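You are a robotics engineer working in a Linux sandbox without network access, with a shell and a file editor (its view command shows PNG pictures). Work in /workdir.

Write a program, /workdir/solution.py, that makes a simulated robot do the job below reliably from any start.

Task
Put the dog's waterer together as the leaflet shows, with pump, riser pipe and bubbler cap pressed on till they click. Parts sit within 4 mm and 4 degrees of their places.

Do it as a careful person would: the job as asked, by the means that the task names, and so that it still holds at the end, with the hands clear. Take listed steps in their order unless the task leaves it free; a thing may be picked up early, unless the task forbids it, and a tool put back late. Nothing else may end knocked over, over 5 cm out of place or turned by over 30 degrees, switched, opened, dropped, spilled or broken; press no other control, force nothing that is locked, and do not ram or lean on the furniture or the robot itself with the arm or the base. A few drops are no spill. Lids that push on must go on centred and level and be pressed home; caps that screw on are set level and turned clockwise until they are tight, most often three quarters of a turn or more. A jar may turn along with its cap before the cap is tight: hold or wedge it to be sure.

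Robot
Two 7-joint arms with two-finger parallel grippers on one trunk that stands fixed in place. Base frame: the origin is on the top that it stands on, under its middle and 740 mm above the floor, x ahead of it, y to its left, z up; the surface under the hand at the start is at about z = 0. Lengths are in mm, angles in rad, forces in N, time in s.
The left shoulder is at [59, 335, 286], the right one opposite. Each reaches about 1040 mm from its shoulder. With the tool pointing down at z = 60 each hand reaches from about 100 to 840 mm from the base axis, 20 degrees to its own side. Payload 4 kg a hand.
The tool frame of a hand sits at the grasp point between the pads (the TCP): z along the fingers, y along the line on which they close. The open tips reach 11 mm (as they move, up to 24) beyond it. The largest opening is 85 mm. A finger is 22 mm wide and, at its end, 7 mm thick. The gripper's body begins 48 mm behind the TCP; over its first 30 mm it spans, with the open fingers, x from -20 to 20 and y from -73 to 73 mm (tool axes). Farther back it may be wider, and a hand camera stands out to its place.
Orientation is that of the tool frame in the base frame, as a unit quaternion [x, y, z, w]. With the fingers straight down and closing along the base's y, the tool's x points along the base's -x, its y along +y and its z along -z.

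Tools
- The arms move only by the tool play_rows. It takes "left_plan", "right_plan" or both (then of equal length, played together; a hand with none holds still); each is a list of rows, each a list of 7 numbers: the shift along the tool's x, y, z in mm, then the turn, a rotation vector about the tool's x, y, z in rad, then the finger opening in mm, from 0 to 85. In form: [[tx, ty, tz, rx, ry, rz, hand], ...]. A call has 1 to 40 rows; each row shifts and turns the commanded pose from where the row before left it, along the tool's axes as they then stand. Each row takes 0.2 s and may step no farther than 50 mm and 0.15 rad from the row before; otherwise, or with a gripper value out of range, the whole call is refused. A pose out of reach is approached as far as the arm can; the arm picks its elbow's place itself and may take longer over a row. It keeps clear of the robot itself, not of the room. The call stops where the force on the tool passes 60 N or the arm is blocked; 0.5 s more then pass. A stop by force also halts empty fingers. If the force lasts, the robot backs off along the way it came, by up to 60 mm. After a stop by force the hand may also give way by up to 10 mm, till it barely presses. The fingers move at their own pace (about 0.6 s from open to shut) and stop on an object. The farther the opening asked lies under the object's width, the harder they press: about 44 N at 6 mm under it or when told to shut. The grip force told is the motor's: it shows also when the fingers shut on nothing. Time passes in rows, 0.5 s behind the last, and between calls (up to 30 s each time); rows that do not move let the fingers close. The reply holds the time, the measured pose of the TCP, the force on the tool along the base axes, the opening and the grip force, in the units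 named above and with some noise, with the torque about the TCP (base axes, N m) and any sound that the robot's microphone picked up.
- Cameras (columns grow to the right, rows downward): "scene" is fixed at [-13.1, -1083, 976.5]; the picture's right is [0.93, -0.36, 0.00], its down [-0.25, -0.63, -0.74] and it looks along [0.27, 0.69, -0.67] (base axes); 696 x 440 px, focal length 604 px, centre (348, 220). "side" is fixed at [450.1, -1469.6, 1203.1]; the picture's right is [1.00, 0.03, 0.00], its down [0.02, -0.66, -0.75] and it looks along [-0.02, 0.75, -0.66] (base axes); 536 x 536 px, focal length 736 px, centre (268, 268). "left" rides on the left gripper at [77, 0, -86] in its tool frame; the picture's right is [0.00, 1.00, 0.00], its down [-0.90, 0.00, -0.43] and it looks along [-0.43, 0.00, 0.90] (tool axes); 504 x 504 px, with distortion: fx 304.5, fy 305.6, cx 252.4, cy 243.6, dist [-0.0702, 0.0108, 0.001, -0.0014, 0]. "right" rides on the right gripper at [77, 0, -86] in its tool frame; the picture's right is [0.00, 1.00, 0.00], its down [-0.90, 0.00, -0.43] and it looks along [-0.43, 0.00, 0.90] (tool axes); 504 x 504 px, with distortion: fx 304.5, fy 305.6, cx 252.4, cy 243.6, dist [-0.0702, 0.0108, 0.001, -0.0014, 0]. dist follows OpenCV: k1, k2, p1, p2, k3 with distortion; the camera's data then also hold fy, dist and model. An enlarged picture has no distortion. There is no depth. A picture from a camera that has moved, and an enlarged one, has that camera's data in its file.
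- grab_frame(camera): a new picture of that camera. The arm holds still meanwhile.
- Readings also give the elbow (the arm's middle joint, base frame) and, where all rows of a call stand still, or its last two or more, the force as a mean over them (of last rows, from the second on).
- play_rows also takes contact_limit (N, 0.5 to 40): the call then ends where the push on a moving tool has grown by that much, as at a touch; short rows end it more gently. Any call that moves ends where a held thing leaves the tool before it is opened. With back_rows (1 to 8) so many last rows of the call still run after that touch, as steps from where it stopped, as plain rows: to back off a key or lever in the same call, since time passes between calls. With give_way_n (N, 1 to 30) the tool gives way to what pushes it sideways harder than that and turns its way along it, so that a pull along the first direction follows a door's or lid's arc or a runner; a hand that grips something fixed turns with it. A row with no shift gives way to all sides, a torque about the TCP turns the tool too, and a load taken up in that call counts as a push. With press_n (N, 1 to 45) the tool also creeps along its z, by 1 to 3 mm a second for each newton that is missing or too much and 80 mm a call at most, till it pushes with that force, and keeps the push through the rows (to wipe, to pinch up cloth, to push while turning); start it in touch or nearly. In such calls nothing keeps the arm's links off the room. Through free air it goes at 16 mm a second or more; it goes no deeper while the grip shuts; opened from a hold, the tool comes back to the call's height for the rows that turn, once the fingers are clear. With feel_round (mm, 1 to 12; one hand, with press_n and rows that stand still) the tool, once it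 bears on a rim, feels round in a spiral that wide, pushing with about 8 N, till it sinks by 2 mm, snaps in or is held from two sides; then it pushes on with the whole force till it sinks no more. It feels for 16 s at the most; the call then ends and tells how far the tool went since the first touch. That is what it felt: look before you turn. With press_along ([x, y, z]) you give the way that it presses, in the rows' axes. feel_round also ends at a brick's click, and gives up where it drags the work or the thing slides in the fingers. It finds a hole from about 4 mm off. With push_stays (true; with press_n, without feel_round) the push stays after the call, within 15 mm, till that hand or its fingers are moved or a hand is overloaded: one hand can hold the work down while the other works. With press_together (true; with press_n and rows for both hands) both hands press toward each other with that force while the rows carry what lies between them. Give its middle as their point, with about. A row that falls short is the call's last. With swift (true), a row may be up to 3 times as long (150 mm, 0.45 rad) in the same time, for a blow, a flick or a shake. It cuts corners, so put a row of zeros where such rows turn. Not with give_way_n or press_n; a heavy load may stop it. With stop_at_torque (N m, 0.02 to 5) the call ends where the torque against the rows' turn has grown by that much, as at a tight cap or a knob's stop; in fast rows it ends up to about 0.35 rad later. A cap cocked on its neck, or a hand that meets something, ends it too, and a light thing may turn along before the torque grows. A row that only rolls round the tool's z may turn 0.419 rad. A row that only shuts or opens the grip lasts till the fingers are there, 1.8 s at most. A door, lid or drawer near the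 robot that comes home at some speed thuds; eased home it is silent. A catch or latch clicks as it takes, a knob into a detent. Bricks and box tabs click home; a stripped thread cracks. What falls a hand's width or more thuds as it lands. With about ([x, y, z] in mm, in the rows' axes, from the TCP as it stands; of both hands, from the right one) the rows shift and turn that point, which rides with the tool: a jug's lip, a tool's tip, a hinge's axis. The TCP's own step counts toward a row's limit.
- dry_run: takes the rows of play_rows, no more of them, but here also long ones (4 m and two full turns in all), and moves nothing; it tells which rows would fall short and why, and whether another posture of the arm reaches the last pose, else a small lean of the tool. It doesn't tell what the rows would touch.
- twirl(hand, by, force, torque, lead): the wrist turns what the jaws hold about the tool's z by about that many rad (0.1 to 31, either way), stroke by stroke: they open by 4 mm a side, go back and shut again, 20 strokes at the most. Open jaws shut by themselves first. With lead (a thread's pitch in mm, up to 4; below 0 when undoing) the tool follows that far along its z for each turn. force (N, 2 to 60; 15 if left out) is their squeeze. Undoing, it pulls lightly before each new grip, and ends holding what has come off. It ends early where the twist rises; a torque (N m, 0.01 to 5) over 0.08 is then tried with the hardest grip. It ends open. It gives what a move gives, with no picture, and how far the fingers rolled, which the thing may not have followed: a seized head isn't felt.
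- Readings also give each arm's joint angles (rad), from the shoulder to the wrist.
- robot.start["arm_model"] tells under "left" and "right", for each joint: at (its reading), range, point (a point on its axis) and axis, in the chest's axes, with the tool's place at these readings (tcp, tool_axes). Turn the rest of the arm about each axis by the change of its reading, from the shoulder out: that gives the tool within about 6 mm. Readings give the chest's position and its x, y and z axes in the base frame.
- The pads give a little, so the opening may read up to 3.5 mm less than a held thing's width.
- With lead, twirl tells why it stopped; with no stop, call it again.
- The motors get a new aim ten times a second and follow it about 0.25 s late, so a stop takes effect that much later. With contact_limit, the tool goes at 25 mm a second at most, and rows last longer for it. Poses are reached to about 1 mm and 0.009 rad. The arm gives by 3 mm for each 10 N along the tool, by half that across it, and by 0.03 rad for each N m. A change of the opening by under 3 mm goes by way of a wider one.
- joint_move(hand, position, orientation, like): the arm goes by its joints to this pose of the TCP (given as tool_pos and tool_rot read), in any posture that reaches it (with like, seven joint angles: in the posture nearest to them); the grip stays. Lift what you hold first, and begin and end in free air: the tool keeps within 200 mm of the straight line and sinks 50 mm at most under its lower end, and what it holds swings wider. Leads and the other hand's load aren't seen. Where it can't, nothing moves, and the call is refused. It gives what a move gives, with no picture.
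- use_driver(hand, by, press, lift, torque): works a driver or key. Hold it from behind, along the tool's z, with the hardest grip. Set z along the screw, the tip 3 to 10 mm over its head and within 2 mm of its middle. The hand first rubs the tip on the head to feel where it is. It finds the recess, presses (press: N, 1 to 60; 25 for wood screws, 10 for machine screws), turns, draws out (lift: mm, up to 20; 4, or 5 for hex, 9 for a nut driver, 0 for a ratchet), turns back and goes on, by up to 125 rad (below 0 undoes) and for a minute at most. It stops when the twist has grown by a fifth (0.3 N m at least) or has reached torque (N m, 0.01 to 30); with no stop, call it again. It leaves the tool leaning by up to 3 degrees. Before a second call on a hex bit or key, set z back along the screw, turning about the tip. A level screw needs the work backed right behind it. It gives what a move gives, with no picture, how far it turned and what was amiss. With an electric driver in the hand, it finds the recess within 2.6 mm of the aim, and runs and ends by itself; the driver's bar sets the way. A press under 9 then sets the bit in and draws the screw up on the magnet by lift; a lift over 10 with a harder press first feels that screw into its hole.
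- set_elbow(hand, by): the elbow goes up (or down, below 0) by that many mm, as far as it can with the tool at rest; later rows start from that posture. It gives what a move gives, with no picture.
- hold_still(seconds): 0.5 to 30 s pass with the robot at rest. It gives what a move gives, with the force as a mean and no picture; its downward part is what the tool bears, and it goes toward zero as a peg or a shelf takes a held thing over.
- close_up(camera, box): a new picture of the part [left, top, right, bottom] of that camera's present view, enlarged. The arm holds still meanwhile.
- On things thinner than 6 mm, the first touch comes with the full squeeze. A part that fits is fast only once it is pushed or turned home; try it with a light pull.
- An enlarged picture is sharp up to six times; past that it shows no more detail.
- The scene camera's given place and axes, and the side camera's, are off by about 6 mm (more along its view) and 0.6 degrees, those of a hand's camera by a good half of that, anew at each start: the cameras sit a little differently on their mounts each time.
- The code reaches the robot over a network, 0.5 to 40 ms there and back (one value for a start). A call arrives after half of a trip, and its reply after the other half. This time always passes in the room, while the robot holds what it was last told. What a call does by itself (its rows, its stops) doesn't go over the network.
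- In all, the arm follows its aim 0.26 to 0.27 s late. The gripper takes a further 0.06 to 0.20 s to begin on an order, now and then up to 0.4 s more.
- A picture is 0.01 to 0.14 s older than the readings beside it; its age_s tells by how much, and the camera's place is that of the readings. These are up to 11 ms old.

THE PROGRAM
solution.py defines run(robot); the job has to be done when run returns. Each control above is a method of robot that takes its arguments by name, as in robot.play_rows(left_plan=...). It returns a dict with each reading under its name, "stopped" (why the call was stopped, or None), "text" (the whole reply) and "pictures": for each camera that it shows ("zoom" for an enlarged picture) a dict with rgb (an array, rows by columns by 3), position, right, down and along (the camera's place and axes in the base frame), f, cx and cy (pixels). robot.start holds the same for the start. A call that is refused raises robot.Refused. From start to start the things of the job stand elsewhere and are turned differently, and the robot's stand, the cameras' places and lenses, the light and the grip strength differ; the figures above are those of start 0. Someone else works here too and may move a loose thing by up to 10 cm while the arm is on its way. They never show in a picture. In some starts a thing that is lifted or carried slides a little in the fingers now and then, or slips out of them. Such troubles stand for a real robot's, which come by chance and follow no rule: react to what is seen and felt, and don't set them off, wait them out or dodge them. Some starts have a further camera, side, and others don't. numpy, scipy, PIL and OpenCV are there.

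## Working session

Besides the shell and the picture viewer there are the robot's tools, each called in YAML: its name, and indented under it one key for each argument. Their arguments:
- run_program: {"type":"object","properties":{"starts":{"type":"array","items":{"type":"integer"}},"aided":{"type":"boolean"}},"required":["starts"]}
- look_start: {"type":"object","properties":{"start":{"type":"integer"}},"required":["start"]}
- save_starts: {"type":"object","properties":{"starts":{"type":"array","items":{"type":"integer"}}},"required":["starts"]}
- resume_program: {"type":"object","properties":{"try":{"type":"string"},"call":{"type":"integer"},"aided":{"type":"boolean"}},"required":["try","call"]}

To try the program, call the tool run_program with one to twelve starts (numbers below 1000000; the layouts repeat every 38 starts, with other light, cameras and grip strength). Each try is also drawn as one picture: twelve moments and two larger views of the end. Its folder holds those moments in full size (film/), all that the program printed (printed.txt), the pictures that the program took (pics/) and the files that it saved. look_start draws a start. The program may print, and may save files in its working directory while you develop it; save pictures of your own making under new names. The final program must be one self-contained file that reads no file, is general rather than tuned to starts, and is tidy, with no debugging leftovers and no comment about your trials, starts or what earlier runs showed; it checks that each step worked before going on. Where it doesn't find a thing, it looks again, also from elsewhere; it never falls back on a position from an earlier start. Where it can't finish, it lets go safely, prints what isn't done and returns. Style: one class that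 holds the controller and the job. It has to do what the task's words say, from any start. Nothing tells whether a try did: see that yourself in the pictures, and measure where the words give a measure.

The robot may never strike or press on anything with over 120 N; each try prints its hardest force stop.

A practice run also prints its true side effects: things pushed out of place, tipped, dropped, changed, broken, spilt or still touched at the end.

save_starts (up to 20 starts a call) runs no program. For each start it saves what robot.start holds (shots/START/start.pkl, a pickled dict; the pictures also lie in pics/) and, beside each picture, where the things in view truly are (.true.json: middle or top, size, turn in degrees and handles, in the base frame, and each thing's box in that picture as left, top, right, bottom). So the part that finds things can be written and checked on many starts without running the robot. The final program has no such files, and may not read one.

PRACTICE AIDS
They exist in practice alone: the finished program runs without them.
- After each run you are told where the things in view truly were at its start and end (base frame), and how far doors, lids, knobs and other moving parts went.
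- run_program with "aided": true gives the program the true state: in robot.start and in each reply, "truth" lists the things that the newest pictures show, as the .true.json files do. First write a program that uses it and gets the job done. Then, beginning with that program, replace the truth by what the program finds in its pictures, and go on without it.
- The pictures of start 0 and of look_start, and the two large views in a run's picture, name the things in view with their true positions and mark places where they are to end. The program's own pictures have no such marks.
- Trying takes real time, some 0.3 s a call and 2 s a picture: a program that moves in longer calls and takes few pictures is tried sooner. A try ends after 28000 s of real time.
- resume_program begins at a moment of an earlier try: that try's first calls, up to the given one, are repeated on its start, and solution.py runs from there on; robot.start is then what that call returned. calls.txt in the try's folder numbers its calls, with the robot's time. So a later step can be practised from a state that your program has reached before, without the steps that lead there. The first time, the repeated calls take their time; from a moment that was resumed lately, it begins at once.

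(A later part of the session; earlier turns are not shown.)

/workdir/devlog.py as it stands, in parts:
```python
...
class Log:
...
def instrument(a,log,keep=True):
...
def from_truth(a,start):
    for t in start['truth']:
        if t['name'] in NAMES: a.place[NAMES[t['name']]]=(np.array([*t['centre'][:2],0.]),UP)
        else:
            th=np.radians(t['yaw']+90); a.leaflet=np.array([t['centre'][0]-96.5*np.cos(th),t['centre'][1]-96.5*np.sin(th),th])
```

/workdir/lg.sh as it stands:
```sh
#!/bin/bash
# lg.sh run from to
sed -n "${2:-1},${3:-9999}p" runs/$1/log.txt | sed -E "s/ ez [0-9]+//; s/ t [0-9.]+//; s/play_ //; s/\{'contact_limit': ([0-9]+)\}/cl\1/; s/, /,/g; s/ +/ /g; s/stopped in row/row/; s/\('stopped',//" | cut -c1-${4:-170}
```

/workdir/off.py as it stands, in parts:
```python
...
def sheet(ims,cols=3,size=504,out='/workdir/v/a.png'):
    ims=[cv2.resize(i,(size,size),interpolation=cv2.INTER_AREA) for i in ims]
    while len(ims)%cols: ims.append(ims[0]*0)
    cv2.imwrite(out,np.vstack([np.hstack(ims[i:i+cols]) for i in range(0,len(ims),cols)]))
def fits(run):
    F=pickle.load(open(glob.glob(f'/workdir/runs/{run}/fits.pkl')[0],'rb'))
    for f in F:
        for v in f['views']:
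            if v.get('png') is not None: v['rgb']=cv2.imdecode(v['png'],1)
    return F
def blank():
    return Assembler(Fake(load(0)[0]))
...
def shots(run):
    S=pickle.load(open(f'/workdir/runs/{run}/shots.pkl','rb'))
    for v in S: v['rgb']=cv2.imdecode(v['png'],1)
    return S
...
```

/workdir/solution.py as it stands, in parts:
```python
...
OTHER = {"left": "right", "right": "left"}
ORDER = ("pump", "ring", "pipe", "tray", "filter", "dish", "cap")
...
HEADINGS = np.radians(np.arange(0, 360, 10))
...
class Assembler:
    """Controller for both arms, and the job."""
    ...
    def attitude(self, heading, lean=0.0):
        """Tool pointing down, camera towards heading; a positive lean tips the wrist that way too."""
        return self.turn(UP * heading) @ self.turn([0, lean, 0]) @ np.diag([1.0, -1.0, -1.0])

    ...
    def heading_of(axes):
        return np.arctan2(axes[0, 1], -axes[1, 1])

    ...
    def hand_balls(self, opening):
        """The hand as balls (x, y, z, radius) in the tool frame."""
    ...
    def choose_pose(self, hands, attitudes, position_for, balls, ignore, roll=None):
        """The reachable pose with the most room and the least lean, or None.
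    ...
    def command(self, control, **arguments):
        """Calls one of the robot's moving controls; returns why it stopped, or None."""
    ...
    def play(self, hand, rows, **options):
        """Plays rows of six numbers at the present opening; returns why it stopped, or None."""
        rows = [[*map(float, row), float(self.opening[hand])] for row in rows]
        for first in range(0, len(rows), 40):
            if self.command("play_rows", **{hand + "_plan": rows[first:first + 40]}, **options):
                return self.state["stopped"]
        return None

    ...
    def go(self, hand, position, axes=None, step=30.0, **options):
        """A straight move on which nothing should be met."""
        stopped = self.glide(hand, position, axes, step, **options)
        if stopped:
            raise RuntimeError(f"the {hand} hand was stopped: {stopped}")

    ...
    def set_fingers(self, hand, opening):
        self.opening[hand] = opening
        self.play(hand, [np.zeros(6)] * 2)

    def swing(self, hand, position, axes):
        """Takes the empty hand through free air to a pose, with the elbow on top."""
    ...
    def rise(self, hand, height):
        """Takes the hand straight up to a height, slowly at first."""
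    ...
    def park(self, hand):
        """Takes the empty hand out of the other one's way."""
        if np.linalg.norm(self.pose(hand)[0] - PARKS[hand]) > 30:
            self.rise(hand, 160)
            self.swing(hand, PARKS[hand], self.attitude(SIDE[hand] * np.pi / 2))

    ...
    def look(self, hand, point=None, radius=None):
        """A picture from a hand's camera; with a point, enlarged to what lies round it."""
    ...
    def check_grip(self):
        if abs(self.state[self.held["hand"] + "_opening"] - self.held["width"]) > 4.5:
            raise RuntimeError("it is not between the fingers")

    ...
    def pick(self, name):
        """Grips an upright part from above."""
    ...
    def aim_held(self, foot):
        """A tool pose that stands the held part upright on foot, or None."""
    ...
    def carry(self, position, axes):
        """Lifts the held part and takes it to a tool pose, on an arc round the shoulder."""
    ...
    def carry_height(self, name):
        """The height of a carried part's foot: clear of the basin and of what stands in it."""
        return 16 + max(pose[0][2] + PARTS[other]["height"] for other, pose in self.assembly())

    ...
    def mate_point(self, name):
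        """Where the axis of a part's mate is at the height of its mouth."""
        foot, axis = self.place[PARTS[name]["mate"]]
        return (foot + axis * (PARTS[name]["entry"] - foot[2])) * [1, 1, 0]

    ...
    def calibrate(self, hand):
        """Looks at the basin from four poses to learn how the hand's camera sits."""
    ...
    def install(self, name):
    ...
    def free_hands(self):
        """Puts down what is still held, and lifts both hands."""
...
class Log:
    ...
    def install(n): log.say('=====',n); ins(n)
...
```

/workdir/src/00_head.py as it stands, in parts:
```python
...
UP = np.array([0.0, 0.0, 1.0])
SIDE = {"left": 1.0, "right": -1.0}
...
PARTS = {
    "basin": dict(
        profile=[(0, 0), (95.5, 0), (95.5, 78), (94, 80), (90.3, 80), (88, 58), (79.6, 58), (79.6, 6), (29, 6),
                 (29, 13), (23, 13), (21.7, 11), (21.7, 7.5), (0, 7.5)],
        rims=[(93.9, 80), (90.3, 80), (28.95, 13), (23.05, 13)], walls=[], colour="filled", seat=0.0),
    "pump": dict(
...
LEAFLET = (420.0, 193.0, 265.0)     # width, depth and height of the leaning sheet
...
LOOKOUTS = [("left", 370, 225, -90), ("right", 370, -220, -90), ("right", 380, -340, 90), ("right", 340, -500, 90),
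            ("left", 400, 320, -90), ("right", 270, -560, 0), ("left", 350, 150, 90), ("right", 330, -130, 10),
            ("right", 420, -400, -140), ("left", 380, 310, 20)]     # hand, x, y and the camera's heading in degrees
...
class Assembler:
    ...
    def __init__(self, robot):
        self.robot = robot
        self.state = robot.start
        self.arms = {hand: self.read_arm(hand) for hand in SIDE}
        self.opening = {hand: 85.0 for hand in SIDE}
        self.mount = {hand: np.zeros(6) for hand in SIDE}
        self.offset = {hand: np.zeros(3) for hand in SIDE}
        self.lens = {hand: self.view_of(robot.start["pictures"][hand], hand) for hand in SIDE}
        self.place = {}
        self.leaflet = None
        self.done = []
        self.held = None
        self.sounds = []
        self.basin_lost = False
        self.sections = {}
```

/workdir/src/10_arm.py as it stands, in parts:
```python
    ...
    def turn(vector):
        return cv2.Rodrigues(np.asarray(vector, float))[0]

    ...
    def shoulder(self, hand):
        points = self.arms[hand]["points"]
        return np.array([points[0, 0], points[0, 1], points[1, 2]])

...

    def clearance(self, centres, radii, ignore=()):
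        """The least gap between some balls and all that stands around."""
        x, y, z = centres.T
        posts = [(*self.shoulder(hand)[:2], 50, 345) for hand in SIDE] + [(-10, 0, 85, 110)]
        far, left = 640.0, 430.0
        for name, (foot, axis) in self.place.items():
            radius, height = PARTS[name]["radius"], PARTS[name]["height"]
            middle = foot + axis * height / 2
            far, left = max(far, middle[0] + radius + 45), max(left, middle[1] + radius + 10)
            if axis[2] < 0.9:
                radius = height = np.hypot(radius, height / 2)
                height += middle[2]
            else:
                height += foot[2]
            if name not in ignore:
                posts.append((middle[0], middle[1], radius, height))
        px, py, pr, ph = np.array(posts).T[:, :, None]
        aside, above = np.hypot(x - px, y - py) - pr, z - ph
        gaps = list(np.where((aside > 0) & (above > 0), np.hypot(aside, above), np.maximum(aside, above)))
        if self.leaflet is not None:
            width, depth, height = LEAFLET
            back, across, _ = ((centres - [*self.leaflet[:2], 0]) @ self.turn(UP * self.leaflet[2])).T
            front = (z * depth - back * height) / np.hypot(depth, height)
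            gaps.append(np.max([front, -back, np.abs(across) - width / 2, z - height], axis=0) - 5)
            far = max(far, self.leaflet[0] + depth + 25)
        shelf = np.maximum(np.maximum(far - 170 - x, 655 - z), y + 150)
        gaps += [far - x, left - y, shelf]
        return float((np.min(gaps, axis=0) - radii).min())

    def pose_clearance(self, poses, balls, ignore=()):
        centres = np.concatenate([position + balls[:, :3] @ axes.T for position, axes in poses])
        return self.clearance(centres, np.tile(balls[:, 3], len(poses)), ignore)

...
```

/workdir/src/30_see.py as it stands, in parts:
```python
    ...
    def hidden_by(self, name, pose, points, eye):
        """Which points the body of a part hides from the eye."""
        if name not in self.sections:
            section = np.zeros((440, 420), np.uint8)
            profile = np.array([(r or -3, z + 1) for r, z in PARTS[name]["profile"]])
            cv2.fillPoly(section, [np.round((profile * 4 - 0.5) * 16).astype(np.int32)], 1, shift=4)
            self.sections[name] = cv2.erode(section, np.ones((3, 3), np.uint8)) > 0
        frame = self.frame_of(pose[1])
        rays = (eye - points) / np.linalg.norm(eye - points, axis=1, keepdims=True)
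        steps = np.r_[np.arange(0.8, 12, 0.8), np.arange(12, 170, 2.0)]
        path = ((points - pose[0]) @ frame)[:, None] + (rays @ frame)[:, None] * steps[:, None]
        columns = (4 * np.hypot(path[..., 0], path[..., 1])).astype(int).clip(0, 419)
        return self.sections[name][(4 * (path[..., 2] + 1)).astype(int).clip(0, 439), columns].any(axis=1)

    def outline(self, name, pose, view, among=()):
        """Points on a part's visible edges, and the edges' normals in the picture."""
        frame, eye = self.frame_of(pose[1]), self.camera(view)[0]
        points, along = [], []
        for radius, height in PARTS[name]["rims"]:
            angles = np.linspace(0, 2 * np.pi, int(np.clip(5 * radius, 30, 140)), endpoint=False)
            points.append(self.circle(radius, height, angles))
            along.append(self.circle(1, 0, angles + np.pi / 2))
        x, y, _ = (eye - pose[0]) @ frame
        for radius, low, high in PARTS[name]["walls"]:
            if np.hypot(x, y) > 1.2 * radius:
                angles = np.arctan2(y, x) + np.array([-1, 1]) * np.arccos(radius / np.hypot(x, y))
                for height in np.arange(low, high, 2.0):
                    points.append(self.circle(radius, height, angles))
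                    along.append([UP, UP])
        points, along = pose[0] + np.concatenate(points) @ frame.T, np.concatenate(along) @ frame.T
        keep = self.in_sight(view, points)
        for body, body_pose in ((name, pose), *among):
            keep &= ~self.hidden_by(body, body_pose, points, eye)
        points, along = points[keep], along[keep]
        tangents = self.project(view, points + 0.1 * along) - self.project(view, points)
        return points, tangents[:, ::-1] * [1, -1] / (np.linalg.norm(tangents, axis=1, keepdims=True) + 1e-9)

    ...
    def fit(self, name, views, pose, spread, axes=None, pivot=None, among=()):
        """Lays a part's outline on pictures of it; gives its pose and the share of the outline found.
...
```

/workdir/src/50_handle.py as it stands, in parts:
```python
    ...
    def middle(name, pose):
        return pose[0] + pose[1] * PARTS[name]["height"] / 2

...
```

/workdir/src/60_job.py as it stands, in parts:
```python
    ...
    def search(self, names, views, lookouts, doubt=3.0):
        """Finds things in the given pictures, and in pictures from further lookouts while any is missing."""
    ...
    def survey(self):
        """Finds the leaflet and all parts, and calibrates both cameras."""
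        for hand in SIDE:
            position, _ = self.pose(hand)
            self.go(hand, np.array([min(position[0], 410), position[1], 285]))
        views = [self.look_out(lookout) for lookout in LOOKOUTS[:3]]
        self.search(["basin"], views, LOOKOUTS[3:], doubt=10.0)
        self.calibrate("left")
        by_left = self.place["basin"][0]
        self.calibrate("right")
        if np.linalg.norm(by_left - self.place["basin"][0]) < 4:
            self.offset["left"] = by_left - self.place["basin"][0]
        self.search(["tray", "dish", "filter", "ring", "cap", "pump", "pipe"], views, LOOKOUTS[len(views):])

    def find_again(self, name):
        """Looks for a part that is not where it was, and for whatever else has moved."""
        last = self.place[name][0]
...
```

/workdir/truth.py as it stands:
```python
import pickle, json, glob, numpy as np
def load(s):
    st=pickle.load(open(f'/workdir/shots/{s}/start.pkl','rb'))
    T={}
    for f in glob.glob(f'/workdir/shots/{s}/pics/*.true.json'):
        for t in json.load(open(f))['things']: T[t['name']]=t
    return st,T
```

```bash
cd /workdir && n=$(grep -n "===== cap" runs/018_start3/log.txt | cut -d: -f1); ./lg.sh 018_start3 $n $((n+22)) 230; echo; n=$(grep -n "===== pump" runs/018_start8/log.txt | cut -d: -f1); ./lg.sh 018_start8 $n $((n+22)) 230;  n=$(grep -n "===== filter" runs/018_start5/log.txt | cut -d: -f1); ./lg.sh 018_start5 $n $((n+18)) 230
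```

```text
===== cap
249 joint r 1 [195.3,-461.6,124.6] F [-0.7,0.0,0.1] op 84.9 0.1 
250 r 2 [195.4,-461.6,124.6] F [-0.26,-0.18,0.02] op 64.1 0.0 
 fit#34 cap right mid [ 193.04 -457.32 12.9 ] moved [-0.37 0.49 0. ] tilt 0.0 q 0.98 true [193.0,-457.0,13.0] tilt 0
253 r 3 [194.3,-461.0,74.0] F [0.4,-0.7,-0.3] op 64.1 0.1 
254 r 9 cl5 [194.1,-462.1,29.5] F [0.7,0.4,1.0] op 64.1 0.1 
 fit#35 cap right mid [ 192.68 -457.35 12.9 ] moved [-0.36 -0.03 0. ] tilt 0.0 q 1.0 true [193.0,-457.0,13.0] tilt 0
257 r 2 [194.5,-462.1,29.9] F [-0.03,0.06,0.03] op 45.6 29.3 
258 r 9 [194.5,-463.4,159.9] F [0.2,0.6,-0.1] op 44.3 0.0 [('heard','thud')]
259 r 32 [201.8,-461.4,159.4] F [-0.1,0.0,-0.2] op 36.2 0.0 ['row 3 (right hand): the held thing left the tool; the commanded pose is now the measured one')]
PRINT cap: it is not between the fingers
260 r 2 [201.8,-461.4,159.4] F [0.03,0.02,0.16] op 64.4 0.2 
261 r 7 [201.8,-461.0,250.7] F [0.4,-0.2,1.2] op 64.4 0.1 
262 r 2 [201.9,-461.3,250.4] F [0.02,0.03,0.02] op 84.8 0.0 
PRINT true cap [267.0,-495.0,13.0] 180
 shot 5
 find cap (array([ 266.89,-496.97, 12.9 ]),array([0.,0.,1.])) true [267.0,-495.0,13.0] 180
266 joint r 1 [266.7,-496.9,122.4] F [0.1,0.4,0.6] op 84.8 0.1 
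267 r 2 [266.8,-496.9,122.4] F [0.03,-0.04,-0.17] op 63.9 0.3 
 fit#36 cap right mid [ 264.89 -498.9 12.9 ] moved [-2. -1.93 0. ] tilt 0.0 q 0.55 true [267.0,-495.0,13.0] tilt 180
PRINT cap: it is not where it was seen
270 r 6 [266.1,-498.0,185.8] F [0.6,0.2,-0.5] op 63.9 0.0 
271 r 2 [266.1,-498.0,185.6] F [0.01,-0.23,0.44] op 84.8 0.1 

===== pump
50 joint r 1 [265.6,-472.5,129.2] F [0.1,-0.5,0.3] op 85.4 0.2 
51 r 2 [265.6,-472.5,129.2] F [-0.15,0.06,-0.19] op 59.8 0.1 
 fit#0 pump right mid [ 266.76 -472.07 21. ] moved [1.13 0.22 0. ] tilt 0.0 q 0.91 true [267.0,-472.0,21.0] tilt 0
54 r 2 [265.8,-471.6,88.8] F [0.4,0.6,0.5] op 59.8 0.1 
55 r 11 cl5 [268.2,-472.7,34.2] F [-0.3,0.0,-0.2] op 59.8 0.1 
 fit#1 pump right mid [ 266.45 -471.88 21. ] moved [-0.31 0.19 0. ] tilt 0.0 q 0.96 true [267.0,-472.0,21.0] tilt 0
58 r 1 [266.8,-472.5,34.7] F [0.1,0.4,0.3] op 59.8 0.0 
59 r 1 [265.9,-471.4,33.9] F [-1.1,-0.1,-0.4] op 59.8 0.0 
60 r 1 [265.9,-471.5,34.4] F [0.0,0.4,-0.2] op 59.8 0.0 
61 r 1 [268.2,-472.4,34.6] F [0.1,-0.7,0.5] op 59.8 0.0 
62 r 2 [267.3,-472.2,34.3] F [-0.14,-0.28,0.21] op 41.8 28.4 
63 r 7 [267.9,-473.1,130.5] F [0.4,0.2,-0.8] op 41.8 28.6 
64 r 28 [352.7,-269.1,130.8] F [0.0,-0.4,-1.0] op 32.2 0.1 ['row 15 (right hand): the held thing left the tool; the commanded pose is now the measured one')]
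PRINT pump: it is not between the fingers
65 r 2 [352.6,-270.6,130.7] F [0.11,-0.22,-0.14] op 60.0 0.0 
66 r 7 [352.1,-270.4,222.1] F [0.0,-0.5,-0.3] op 60.0 0.0 
67 r 2 [352.2,-270.4,222.1] F [-0.1,-0.18,0.22] op 85.4 0.0 
PRINT true pump [354.0,-397.0,21.0] 90
 shot 7
 find pump None true [354.0,-397.0,21.0] 90
71 joint r 1 [369.9,-219.8,320.7] F [-0.3,0.4,0.0] op 85.4 0.1 
 shot 8
===== filter
156 joint l 1 [493.0,311.6,126.8] F [-0.4,-0.5,1.3] op 84.9 0.1 
157 l 2 [492.9,311.4,126.8] F [-0.06,0.07,-0.2] op 58.3 0.0 
 fit#20 filter left mid [493.08 312.16 9. ] moved [-0.06 0.33 0. ] tilt 0.0 q 0.99 true [493.0,312.0,9.0] tilt 0
160 l 4 [492.9,311.2,65.6] F [-0.2,0.2,-0.1] op 58.3 0.1 
161 l 7 cl5 [493.0,311.7,32.2] F [0.3,0.2,0.6] op 58.3 0.0 
 fit#21 filter left mid [493.03 312.01 9. ] moved [-0.05 -0.15 0. ] tilt 0.0 q 1.0 true [493.0,312.0,9.0] tilt 0
164 l 1 [492.8,310.9,31.5] F [0.2,0.6,0.2] op 58.3 0.1 
165 l 2 [493.0,310.8,32.8] F [-0.19,0.09,0.24] op 39.6 36.5 
166 l 9 [493.3,311.5,161.0] F [-0.3,-0.5,-1.0] op 30.4 0.2 
PRINT filter: it is not between the fingers
167 l 2 [493.3,311.4,160.9] F [-0.15,0.05,0.02] op 58.4 0.0 
168 l 7 [492.6,311.5,250.8] F [0.1,0.3,1.0] op 58.4 0.0 
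169 l 2 [492.7,311.5,250.6] F [-0.38,0.19,-0.11] op 85.2 0.0 
PRINT true filter [492.0,312.0,9.0] 0
 shot 3
 find filter (array([492.31,311.67, 9. ]),array([0.,0.,1.])) true [492.0,312.0,9.0] 0
173 joint l 1 [492.2,310.7,126.7] F [-0.5,0.8,-0.2] op 85.2 0.0 
174 l 2 [492.3,310.8,126.8] F [0.06,-0.18,-0.25] op 58.4 0.0 
```

```bash
cd /workdir && cat > st1.py <<'E'
import sys,glob,pickle,numpy as np
np.set_printoptions(precision=1,suppress=True,linewidth=200)
from collections import defaultdict
Q=defaultdict(list)
for run in sorted(sum([glob.glob(f'runs/{p}_start*') for p in sys.argv[1:]],[])):
    import re
    L=[l for l in open(run+'/log.txt') if 'fit#' in l]
    F=pickle.load(open(run+'/fits.pkl','rb'))
    for l,f in zip(L,F):
        q=float(re.search(r' q ([0-9.]+)',l).group(1)); key=(f['name'],tuple(f['spread']))
        Q[key].append(q)
        d=f['result'][0]-f['pose'][0]; ang=np.degrees(np.arccos(min(1,f['result'][1]@f['pose'][1])))
        if len(f['views'])==2 and (np.linalg.norm(d)>1.6 or ang>2.0): print(run[5:],l.split()[0],f['name'],'moved',d,'ang',round(ang,1),'q',q)
for k in sorted(Q): print(k,np.sort(Q[k])[:9].round(2).tolist())
E
python3 st1.py 018; python3 - <<'E'
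import json,glob
f=glob.glob('/workdir/shots/0/pics/*true.json')[0]; d=json.load(open(f)); print(str(d)[:700])
E
```

```text
018_start1 fit#24 filter moved [ 1.5  1.  -0.4] ang 0.3 q 0.98
018_start4 fit#24 filter moved [-0.7 -2.1  0. ] ang 0.2 q 0.96
('basin', (5, 5, 0, 0, 0, 0)) [0.57, 0.6, 0.67, 0.68, 0.68, 0.71, 0.72, 0.75, 0.75]
('cap', (2, 1, 3, 0.02, 0.08, 0)) [0.87, 0.89, 0.91, 0.92, 0.94, 0.96]
('cap', (2, 2, 1, 0.01, 0.01, 0)) [0.95, 0.96, 0.97, 0.97, 0.97, 0.98]
('cap', (3, 3, 0, 0, 0, 0)) [0.99, 0.99, 1.0, 1.0, 1.0, 1.0, 1.0]
('cap', (10, 10, 0, 0, 0, 0)) [0.51, 0.52, 0.52, 0.54, 0.55, 0.55, 0.96, 0.98, 0.98]
('dish', (2, 1, 3, 0.02, 0.08, 0)) [0.78, 0.81, 0.81, 0.86, 0.9, 0.9, 0.92]
('dish', (2, 2, 1, 0.01, 0.01, 0)) [0.83, 0.86, 0.88, 0.88, 0.89, 0.9, 0.92]
('dish', (3, 3, 0, 0, 0, 0)) [0.15, 0.78, 0.93, 0.96, 0.98, 0.99, 0.99, 1.0, 1.0]
('dish', (5, 5, 0, 0, 0, 0)) [0.81, 0.82, 0.85, 0.89, 0.89, 0.91]
('dish', (10, 10, 0, 0, 0, 0)) [0.77, 0.96, 0.97, 0.98, 0.98, 0.98, 0.98, 0.99, 1.0]
('filter', (2, 1, 3, 0.02, 0.08, 0)) [0.88, 0.95, 0.96, 0.96, 0.98, 0.99, 0.99]
('filter', (2, 2, 1, 0.01, 0.01, 0)) [0.96, 0.98, 0.98, 0.98, 0.99, 0.99, 1.0]
('filter', (3, 3, 0, 0, 0, 0)) [0.1, 0.88, 0.96, 0.96, 0.97, 0.98, 0.98, 0.99, 1.0]
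('filter', (10, 10, 0, 0, 0, 0)) [0.95, 0.97, 0.98, 0.98, 0.99, 0.99, 0.99, 0.99, 1.0]
('pipe', (2, 1, 3, 0.02, 0.08, 0)) [0.82, 0.84, 0.86, 0.86, 0.88, 0.93, 0.96]
('pipe', (2, 2, 1, 0.01, 0.01, 0)) [0.93, 0.95, 0.96, 0.97, 0.98, 0.98, 0.98]
('pipe', (3, 3, 0, 0, 0, 0)) [0.92, 0.93, 0.96, 0.96, 0.98, 0.98, 0.98]
('pipe', (10, 10, 0, 0, 0, 0)) [0.91, 0.92, 0.93, 0.94, 0.95, 0.96, 0.96]
('pump', (2, 1, 3, 0.02, 0.08, 0)) [0.84, 0.85, 0.86, 0.87, 0.89, 0.9, 0.91, 0.92]
('pump', (2, 2, 1, 0.01, 0.01, 0)) [0.88, 0.91, 0.96, 0.97, 0.97, 0.97, 0.97]
('pump', (3, 3, 0, 0, 0, 0)) [0.85, 0.92, 0.92, 0.93, 0.94, 0.94, 0.95, 0.96, 0.96]
('pump', (10, 10, 0, 0, 0, 0)) [0.3, 0.3, 0.3, 0.31, 0.32, 0.34, 0.86, 0.87, 0.88]
('ring', (2, 1, 3, 0.02, 0.08, 0)) [0.9, 0.91, 0.93, 0.93, 0.94, 0.95, 0.98]
('ring', (2, 2, 1, 0.01, 0.01, 0)) [0.99, 1.0, 1.0, 1.0, 1.0, 1.0, 1.0]
('ring', (3, 3, 0, 0, 0, 0)) [0.0, 0.96, 0.96, 0.97, 0.99, 0.99, 1.0, 1.0]
('ring', (10, 10, 0, 0, 0, 0)) [0.98, 0.98, 0.98, 0.99, 0.99, 0.99, 1.0, 1.0]
('tray', (2, 1, 3, 0.02, 0.08, 0)) [0.81, 0.86, 0.86, 0.87, 0.88, 0.91, 0.93]
('tray', (2, 2, 1, 0.01, 0.01, 0)) [0.77, 0.82, 0.83, 0.86, 0.86, 0.89, 0.89]
('tray', (3, 3, 0, 0, 0, 0)) [0.65, 0.9, 0.9, 0.97, 0.97, 0.98, 1.0]
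('tray', (10, 10, 0, 0, 0, 0)) [0.82, 0.82, 0.85, 0.87, 0.89, 0.89, 0.92]
{'time_s': 0.0, 'things': [{'name': 'waterer basin', 'centre': [350.0, -17.0, 40.0], 'size': [191.0, 191.0, 80.0], 'yaw': 98.0, 'tilt': 0, 'foot_top_z': [0.0, 80.0], 'box': [206, 201, 282, 270]}, {'name': 'foam ring', 'centre': [588.0, -333.0, 12.0], 'size': [58.0, 58.0, 24.0], 'yaw': 70.0, 'tilt': 0, 'foot_top_z': [0.0, 24.0], 'box': [331, 322, 357, 348]}, {'name': 'filter tray', 'centre': [330.0, 195.0, 10.0], 'size': [174.0, 174.0, 20.0], 'yaw': -90.0, 'tilt': 0, 'foot_top_z': [0.0, 20.0], 'box': [209, 178, 272, 209]}, {'name': 'carbon filter', 'centre': [499.0, 428.0, 9.0], 'size': [156.0, 156.0, 18.0], 'yaw': 132.0, 'tilt': 0, 'foot_top_z': [0.0, 18.0], 'box': [275, 139, 327, 169]}, {'n
```

```bash
cd /workdir && python3 - <<'E'
from off import *
S=shots('018_start8'); F=fits('018_start3'); F8=fits('018_start8')
ims=[S[7]['rgb'][:,:,::-1],F[36]['views'][0]['rgb'][:,:,::-1],F8[2]['views'][0]['rgb'][:,:,::-1]]
print(S[7]['truth']['pump'])
sheet(ims,3)
E
```

```text
{'name': 'waterer pump', 'centre': [354.0, -397.0, 21.0], 'size': [42.0, 42.0, 42.0], 'yaw': 31.0, 'tilt': 90, 'foot_top_z': [-3.0, 45.0]}
```

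View /workdir/v/a.png

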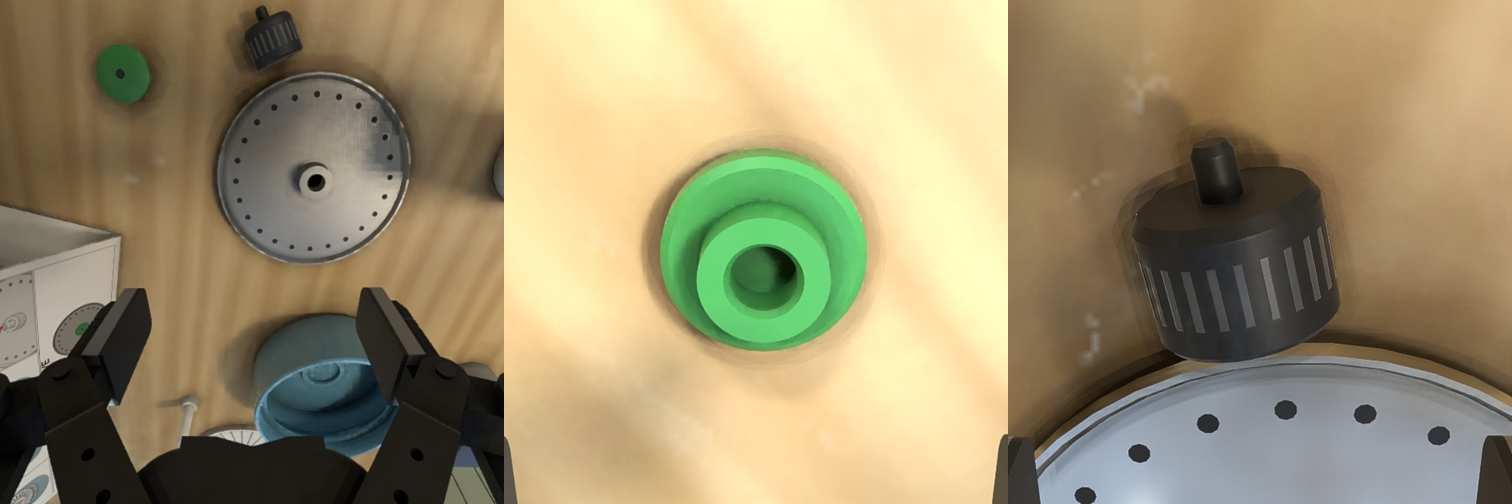

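```bash
cd /workdir && mkdir -p old && cp -r src old/src_018 && python3 - <<'E'
import re
def sub(f,a,b):
    s=open(f).read(); assert s.count(a)==1,(f,a,s.count(a)); open(f,'w').write(s.replace(a,b))
s=open('src/10_arm.py').read()
i=s.index('    def clearance(self'); j=s.index('    def pose_clearance')
s=s[:i]+'''    def gaps_to(self, name, pose, points):
        """How far points are from the body of a part; below zero inside it."""
        if name not in self.sections:
            section = np.zeros((640, 560), np.uint8)
            profile = np.array([(r or -3, z + 40) for r, z in PARTS[name]["profile"]])
            cv2.fillPoly(section, [np.round((profile * 4 - 0.5) * 16).astype(np.int32)], 1, shift=4)
            outside, inside = (cv2.distanceTransform(mask, cv2.DIST_L2, 5) for mask in (1 - section, section))
            self.sections[name] = (outside - inside) / 4
        offsets = points - pose[0]
        height = offsets @ pose[1]
        radius = np.sqrt(np.maximum(np.einsum("...i,...i", offsets, offsets) - height ** 2, 0))
        cells = (4 * height + 160).astype(int).clip(0, 639), (4 * radius).astype(int).clip(0, 559)
        return self.sections[name][cells] + np.hypot((radius - 140).clip(0), (np.abs(height - 40) - 80).clip(0))

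    def clearance(self, centres, radii, ignore=()):
        """The least gap between some balls and all that stands around. Fingertips may come down to the table."""
        x, y, z = centres.T
        far, left = self.walls
        gaps = [np.where(radii > 6, z + 8, np.inf)]
        for name, pose in self.place.items():
            edge = self.middle(name, pose) + PARTS[name]["radius"] + 10
            far, left = max(far, edge[0]), max(left, edge[1])
            if name not in ignore:
                gaps.append(self.gaps_to(name, pose, centres))
        for px, py, radius, top in [(*self.shoulder(hand)[:2], 50, 345) for hand in SIDE] + [(-10, 0, 85, 110)]:
            gaps.append(np.hypot((np.hypot(x - px, y - py) - radius).clip(0), (z - top).clip(0)))
        if self.leaflet is not None:
            width, depth, height = LEAFLET
            back, across, _ = ((centres - [*self.leaflet[:2], 0]) @ self.turn(UP * self.leaflet[2])).T
            front = (z * depth - back * height) / np.hypot(depth, height)
            gaps.append(np.max([front, -back, np.abs(across) - width / 2, z - height], axis=0) - 5)
            far = max(far, self.leaflet[0] + depth + 25)
        shelf = np.maximum(np.maximum(far - 170 - x, 655 - z), y + 150)
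        gaps += [far - x, left - y, shelf]
        return float((np.min(gaps, axis=0) - radii).min())

'''+s[j:]
open('src/10_arm.py','w').write(s)
s=open('src/30_see.py').read()
i=s.index('        if name not in self.sections:'); j=s.index('    def outline(')
s=s[:i]+'''        rays = (eye - points) / np.linalg.norm(eye - points, axis=1, keepdims=True)
        offsets = self.middle(name, pose) - points
        size = np.hypot(PARTS[name]["radius"], PARTS[name]["height"] / 2)
        hidden = np.linalg.norm(np.cross(offsets, rays), axis=1) < size
        steps = np.r_[np.arange(0.8, 12, 0.8), np.arange(12, np.linalg.norm(offsets, axis=1).max(initial=0) + size, 2.0)]
        path = points[hidden, None] + rays[hidden, None] * steps[:100, None]
        hidden[hidden] = (self.gaps_to(name, pose, path) < -0.3).any(axis=1)
        return hidden

'''+s[j:]
open('src/30_see.py','w').write(s)
sub('src/00_head.py','''        self.leaflet = None
''','''        self.leaflet = None
        self.walls = np.array([640.0, 430.0])
''')
sub('src/60_job.py','''views, LOOKOUTS[len(views):])
''','''views, LOOKOUTS[len(views):])
        for name, (foot, _) in self.place.items():
            self.walls = np.maximum(self.walls, foot[:2] + PARTS[name]["radius"] + [45, 10])
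''')
E
python3 - <<'E'
import sys; sys.path.insert(0,'/workdir')
import os; os.chdir('/workdir')
from off import *
a=blank()
print(a.arms['right']['range'].round(2).tolist())
F=fits('018_start1')
import time
for i in (2,3,9,14,19,20,25,30,36,37):
    f=F[i]; a.mount=f['mount']; t=time.time(); p,q=a.fit(f['name'],f['views'],f['pose'],f['spread'],*f['k'],**f['kw']); print(i,f['name'],p[0]-f['result'][0],round(q,2),round(time.time()-t,2))
E
grep "fit#" runs/018_start1/log.txt | sed -n '3p;4p;10p;15p;20p;21p;26p;31p;37p;38p' | grep -o "q [0-9.]*" | tr '\n' ' '; cat kin.py | head -60
```

```text
[[-3.05, 3.05], [-2.2, 2.2], [-3.05, 3.05], [0.03, 2.53], [-3.05, 3.05], [-2.04, 2.04], [-3.05, 3.05]]
2 pump [-0.   -0.01  0.01] 0.87 0.6
3 basin [0. 0. 0.] 0.92 0.19
9 ring [0. 0. 0.] 0.95 0.45
14 pipe [0. 0. 0.] 0.86 0.44
19 tray [0. 0. 0.] 0.81 0.66
20 basin [0. 0. 0.] 0.75 0.37
25 basin [0. 0. 0.] 0.84 0.41
30 basin [0. 0. 0.] 0.94 0.54
36 cap [0. 0. 0.] 0.97 0.39
q 0.86 q 0.92 q 0.95 q 0.86 q 0.81 q 0.75 q 0.84 q 0.94 q 0.97 from off import *
import sys
class Refused(Exception): pass
class Kin:
    Refused=Refused
    def __init__(s,st): s.start=st; s.st={k:v for k,v in st.items() if k not in('pictures','arm_model')}; s.st['stopped']=None; s.worst=(99,''); s.bad=[]
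    def note(s,h,poses,tag):
        a=s.a; b=a.hand_balls(a.opening[h]); ign=[s.target]
        if a.held and a.held['hand']==h and 'pose' in a.held and tag=='rows' and a.opening[h]<a.held['width']: b=np.r_[b,a.part_balls(a.held['name'])]
        if tag=='swing' and s.swing_all: ign=[]
        near=[np.hypot(*(p-a.place['basin'][0])[:2])<45 for p,R in poses]
        if all(near): ign+=['basin',*a.done]
        g=a.pose_clearance(poses,b,ign)
        if g<s.worst[0]: s.worst=(round(g,1),tag,s.target,h,np.round(poses[-1][0]).tolist())
        if s.target and tag=='rows' and not all(a.within_reach(h,*p) for p in poses): s.bad.append(('reach',s.target,np.round(poses[-1][0]).tolist()))
    def put(s,h,p,R):
        s.st=dict(s.st); s.st[h+'_tool_pos']=p; s.st[h+'_tool_rot']=Rotation.from_matrix(R).as_quat(); s.st[h+'_mean force']=[0,0,0]
        return s.st
    def play_rows(s,left_plan=None,right_plan=None,contact_limit=None):
        h='left' if left_plan else 'right'; p,R=np.array(s.st[h+'_tool_pos'],float),Rotation.from_quat(s.st[h+'_tool_rot']).as_matrix(); poses=[]
        for r in left_plan or right_plan:
            assert np.linalg.norm(r[:3])<=50 and np.linalg.norm(r[3:6])<=.15,r
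            p=p+R@r[:3]; R=R@s.a.turn(r[3:6]); poses.append((p,R))
        s.put(h,p,R); s.st[h+'_opening']=max(r[6],s.a.held['width'] if s.a.held and s.a.held['hand']==h else 0)
        if np.abs(np.array(left_plan or right_plan)[:,:6]).any():
            s.note(h,poses,'rows'); q=s.a.posture(h,p,R)
            if q is None: s.target and s.bad.append(('ik',s.target,np.round(p).tolist()))
            else: s.st[h+'_joint angles']=q
        return s.st
    def joint_move(s,hand,position,orientation,like):
        q0=np.array(s.st[hand+'_joint angles']); q1=np.array(like)
        s.note(hand,[s.a.forward(hand,q0+t*(q1-q0))[:2] for t in np.linspace(0,1,30)],'swing')
        s.put(hand,np.array(position),Rotation.from_quat(orientation).as_matrix()); s.st[hand+'_joint angles']=q1; s.swings+=1; return s.st
def make(sn):
    a0,tr,_=setup(sn); k=Kin(a0.robot.start); a=Assembler(k); k.a=a; k.target=''; k.swing_all=True; k.swings=0; k.downs=[]
    a.leaflet=tr['leaflet']; a.place={n:(tr[n],UP) for n in PARTS}
    a.look=lambda *x,**y:None; a.fit=lambda n,v,p,*x,**y:(p,1.0); a.solve_mount=lambda *x:1.0
    a.search=lambda *x,**y:None; a.find_again=lambda n:None
    def lower(n,h):
        R=a.levelled(); base=a.mate_point(n)-R@a.held['pose'][0]; a.go(h,base+UP*a.held_pose()[0][2],R); a.go(h,base+UP*PARTS[n]['seat'],R); return True
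    a.lower=lower
    ins=a.install; sd=a.set_down
    def install(n): k.target=n; ins(n)
    def set_down(*x): k.downs.append(k.target); sd(*x)
    a.install=install; a.set_down=set_down
    return a,k,tr
if __name__=='__main__':
    import io,contextlib
    for sn in (map(int,sys.argv[1:]) if sys.argv[1:] else range(38)):
        a,k,tr=make(sn); t=time.time(); f=io.StringIO()
        with contextlib.redirect_stdout(f): a.work()
        out=[l for l in f.getvalue().splitlines() if not l.lower().startswith(('done','the waterer'))]
        if out or k.bad or k.downs or k.worst[0]<8 or len(a.done)<7: print(sn,len(a.done),k.worst,k.downs,k.bad[:2],out[:2],k.swings,round(time.time()-t))Traceback (most recent call last):
  File "<stdin>", line 9, in <module>
IndexError: list index out of range
```

```bash
cd /workdir && cat > dev_e.py <<'E'

import builtins
def run(robot):
    log=Log(robot); a=Assembler(log); instrument(a,log,keep=False); data=[]
    rng=np.random.default_rng(int(abs(robot.start['left_tool_pos'][0]*1000+robot.start['right_tool_pos'][1]*77)))
    log.grab_frame(camera='scene'); from_truth(a,robot.start)
    for name, (foot, _) in a.place.items(): a.walls = np.maximum(a.walls, foot[:2] + PARTS[name]["radius"] + [45, 10])
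    for hand in SIDE:
        position, _ = a.pose(hand); a.go(hand, np.array([min(position[0], 410), position[1], 285]))
    a.calibrate('left'); b=a.place['basin'][0]; a.calibrate('right'); a.offset['left']=b-a.place['basin'][0]
    def truth():
        log.grab_frame(camera='scene'); return dict(log.truth)
    def enc(v): return dict({k:w for k,w in v.items() if k!='rgb' and isinstance(k,str)},png=cv2.imencode('.png',v['rgb'])[1])
    def sync():
        T=truth()
        for n in PARTS:
            if n not in a.done and n!='basin' and np.linalg.norm(a.middle(n,a.place[n])-T[n]['centre'])>4:
                a.place[n]=(np.array(T[n]['centre'])-UP*PARTS[n]['height']/2,UP)
        return T
    a.find_again=lambda n: sync()
    def collect(n,kind):
        T=sync(); c=np.array(T[n]['centre']); builtins.print(n,kind,c,T[n]['tilt'])
        if c[2]<-5: return
        point=c+rng.normal(0,6,3)*[1,1,0]; point[2]=15+60*(c[2]>60)
        balls=a.hand_balls(85); balls=np.r_[balls+[0,70,0,0],balls,balls-[0,70,0,0]]
        att=[a.attitude(h,l) for h in HEADINGS for l in np.radians([0,-10,10,-20,20,-30,30])]
        ch=a.choose_pose(['left','right'] if c[1]>0 else ['right','left'],att,lambda R:point-165*R[:,2]-30*R[:,0],balls,[])
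        if not ch: builtins.print('no vantage'); return
        h,p,R=ch; a.park(OTHER[h]); V=[]
        a.swing(h,np.r_[p[:2]+rng.normal(0,15,2),290],R); V.append(enc(a.look(h)))
        for s in (70,-70):
            a.go(h,p+s*R[:,1],R); V.append(enc(a.look(h))); V.append(enc(a.look(h,point,PARTS[n]['radius']*.6+65)))
        data.append(dict(name=n,kind=kind,views=V,truth=dict(log.truth),point=point,mount={h:m.copy() for h,m in a.mount.items()},done=list(a.done),place=dict(a.place),leaflet=a.leaflet))
    k=int(rng.choice([0,0,0,1,2,2,3,4,6])); play=a.play
    try:
        for n in ORDER[:k]: a.install(n)
        for n in ORDER[k:]:
            for again in range(2):
              try:
                T=sync()
                if T[n]['tilt']>3 or T[n]['centre'][2]>PARTS[n]['height']/2+2 or np.hypot(*(a.place[n][0]-a.place['basin'][0])[:2])<130: break
                a.pick(n); h=a.held['hand']; kind='natural'
                goal=a.mate_point(n)*0+a.place['basin'][0]; p,R=a.aim_held(goal+UP*PARTS[n]['seat']); hd=a.heading_of(R)
                wait=p-30*np.r_[np.cos(hd),np.sin(hd),0]*(PARTS[n]['radius']>50)+UP*(a.carry_height(n)-PARTS[n]['seat'])
                a.rise(h,wait[2]); a.check_grip()
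                def drop(hand,rows,**o):
                    nonlocal kind
                    if len(rows)<6: return play(hand,rows,**o)
                    rows=[list(map(float,r)) for r in rows][-40:] if len(rows)<=40 else None
                    if rows is None: kind='long'; raise RuntimeError('long')
                    f=rng.uniform(0.1,1)**0.6; i=int(f*(len(rows)-1)); kind='drop %.2f'%f
                    tw=rng.normal(0,.035,2)*(1 if PARTS[n]['radius']<50 else .3)
                    R_=[r+[a.opening[hand]] for r in rows[:i]]+[r+[min(85,a.held['width']+20)] for r in (rows[i:]+[[0.]*6]*4)[:4]]
                    for r in R_[-6:]:
                        if np.linalg.norm(r[3:6])<.09: r[3]+=float(np.clip(tw[0],-.04,.04)); r[4]+=float(np.clip(tw[1],-.04,.04))
                    a.command('play_rows',**{hand+'_plan':R_[:40]}); raise RuntimeError('dropped')
                a.play=drop
                try: a.carry(wait,R)
                finally: a.play=play
              except RuntimeError as e:
                if not a.held: builtins.print(n,e); a.free_hands(); continue
                h=a.held['hand']; a.held=None; a.set_fingers(h,85.); a.rise(h,220); collect(n,kind)
    finally: pickle.dump(data,open('drops.pkl','wb'))
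E
cat src/*.py devlog.py dev_e.py > solution.py && python3 -c "import solution"
```

```text
(no output)
```

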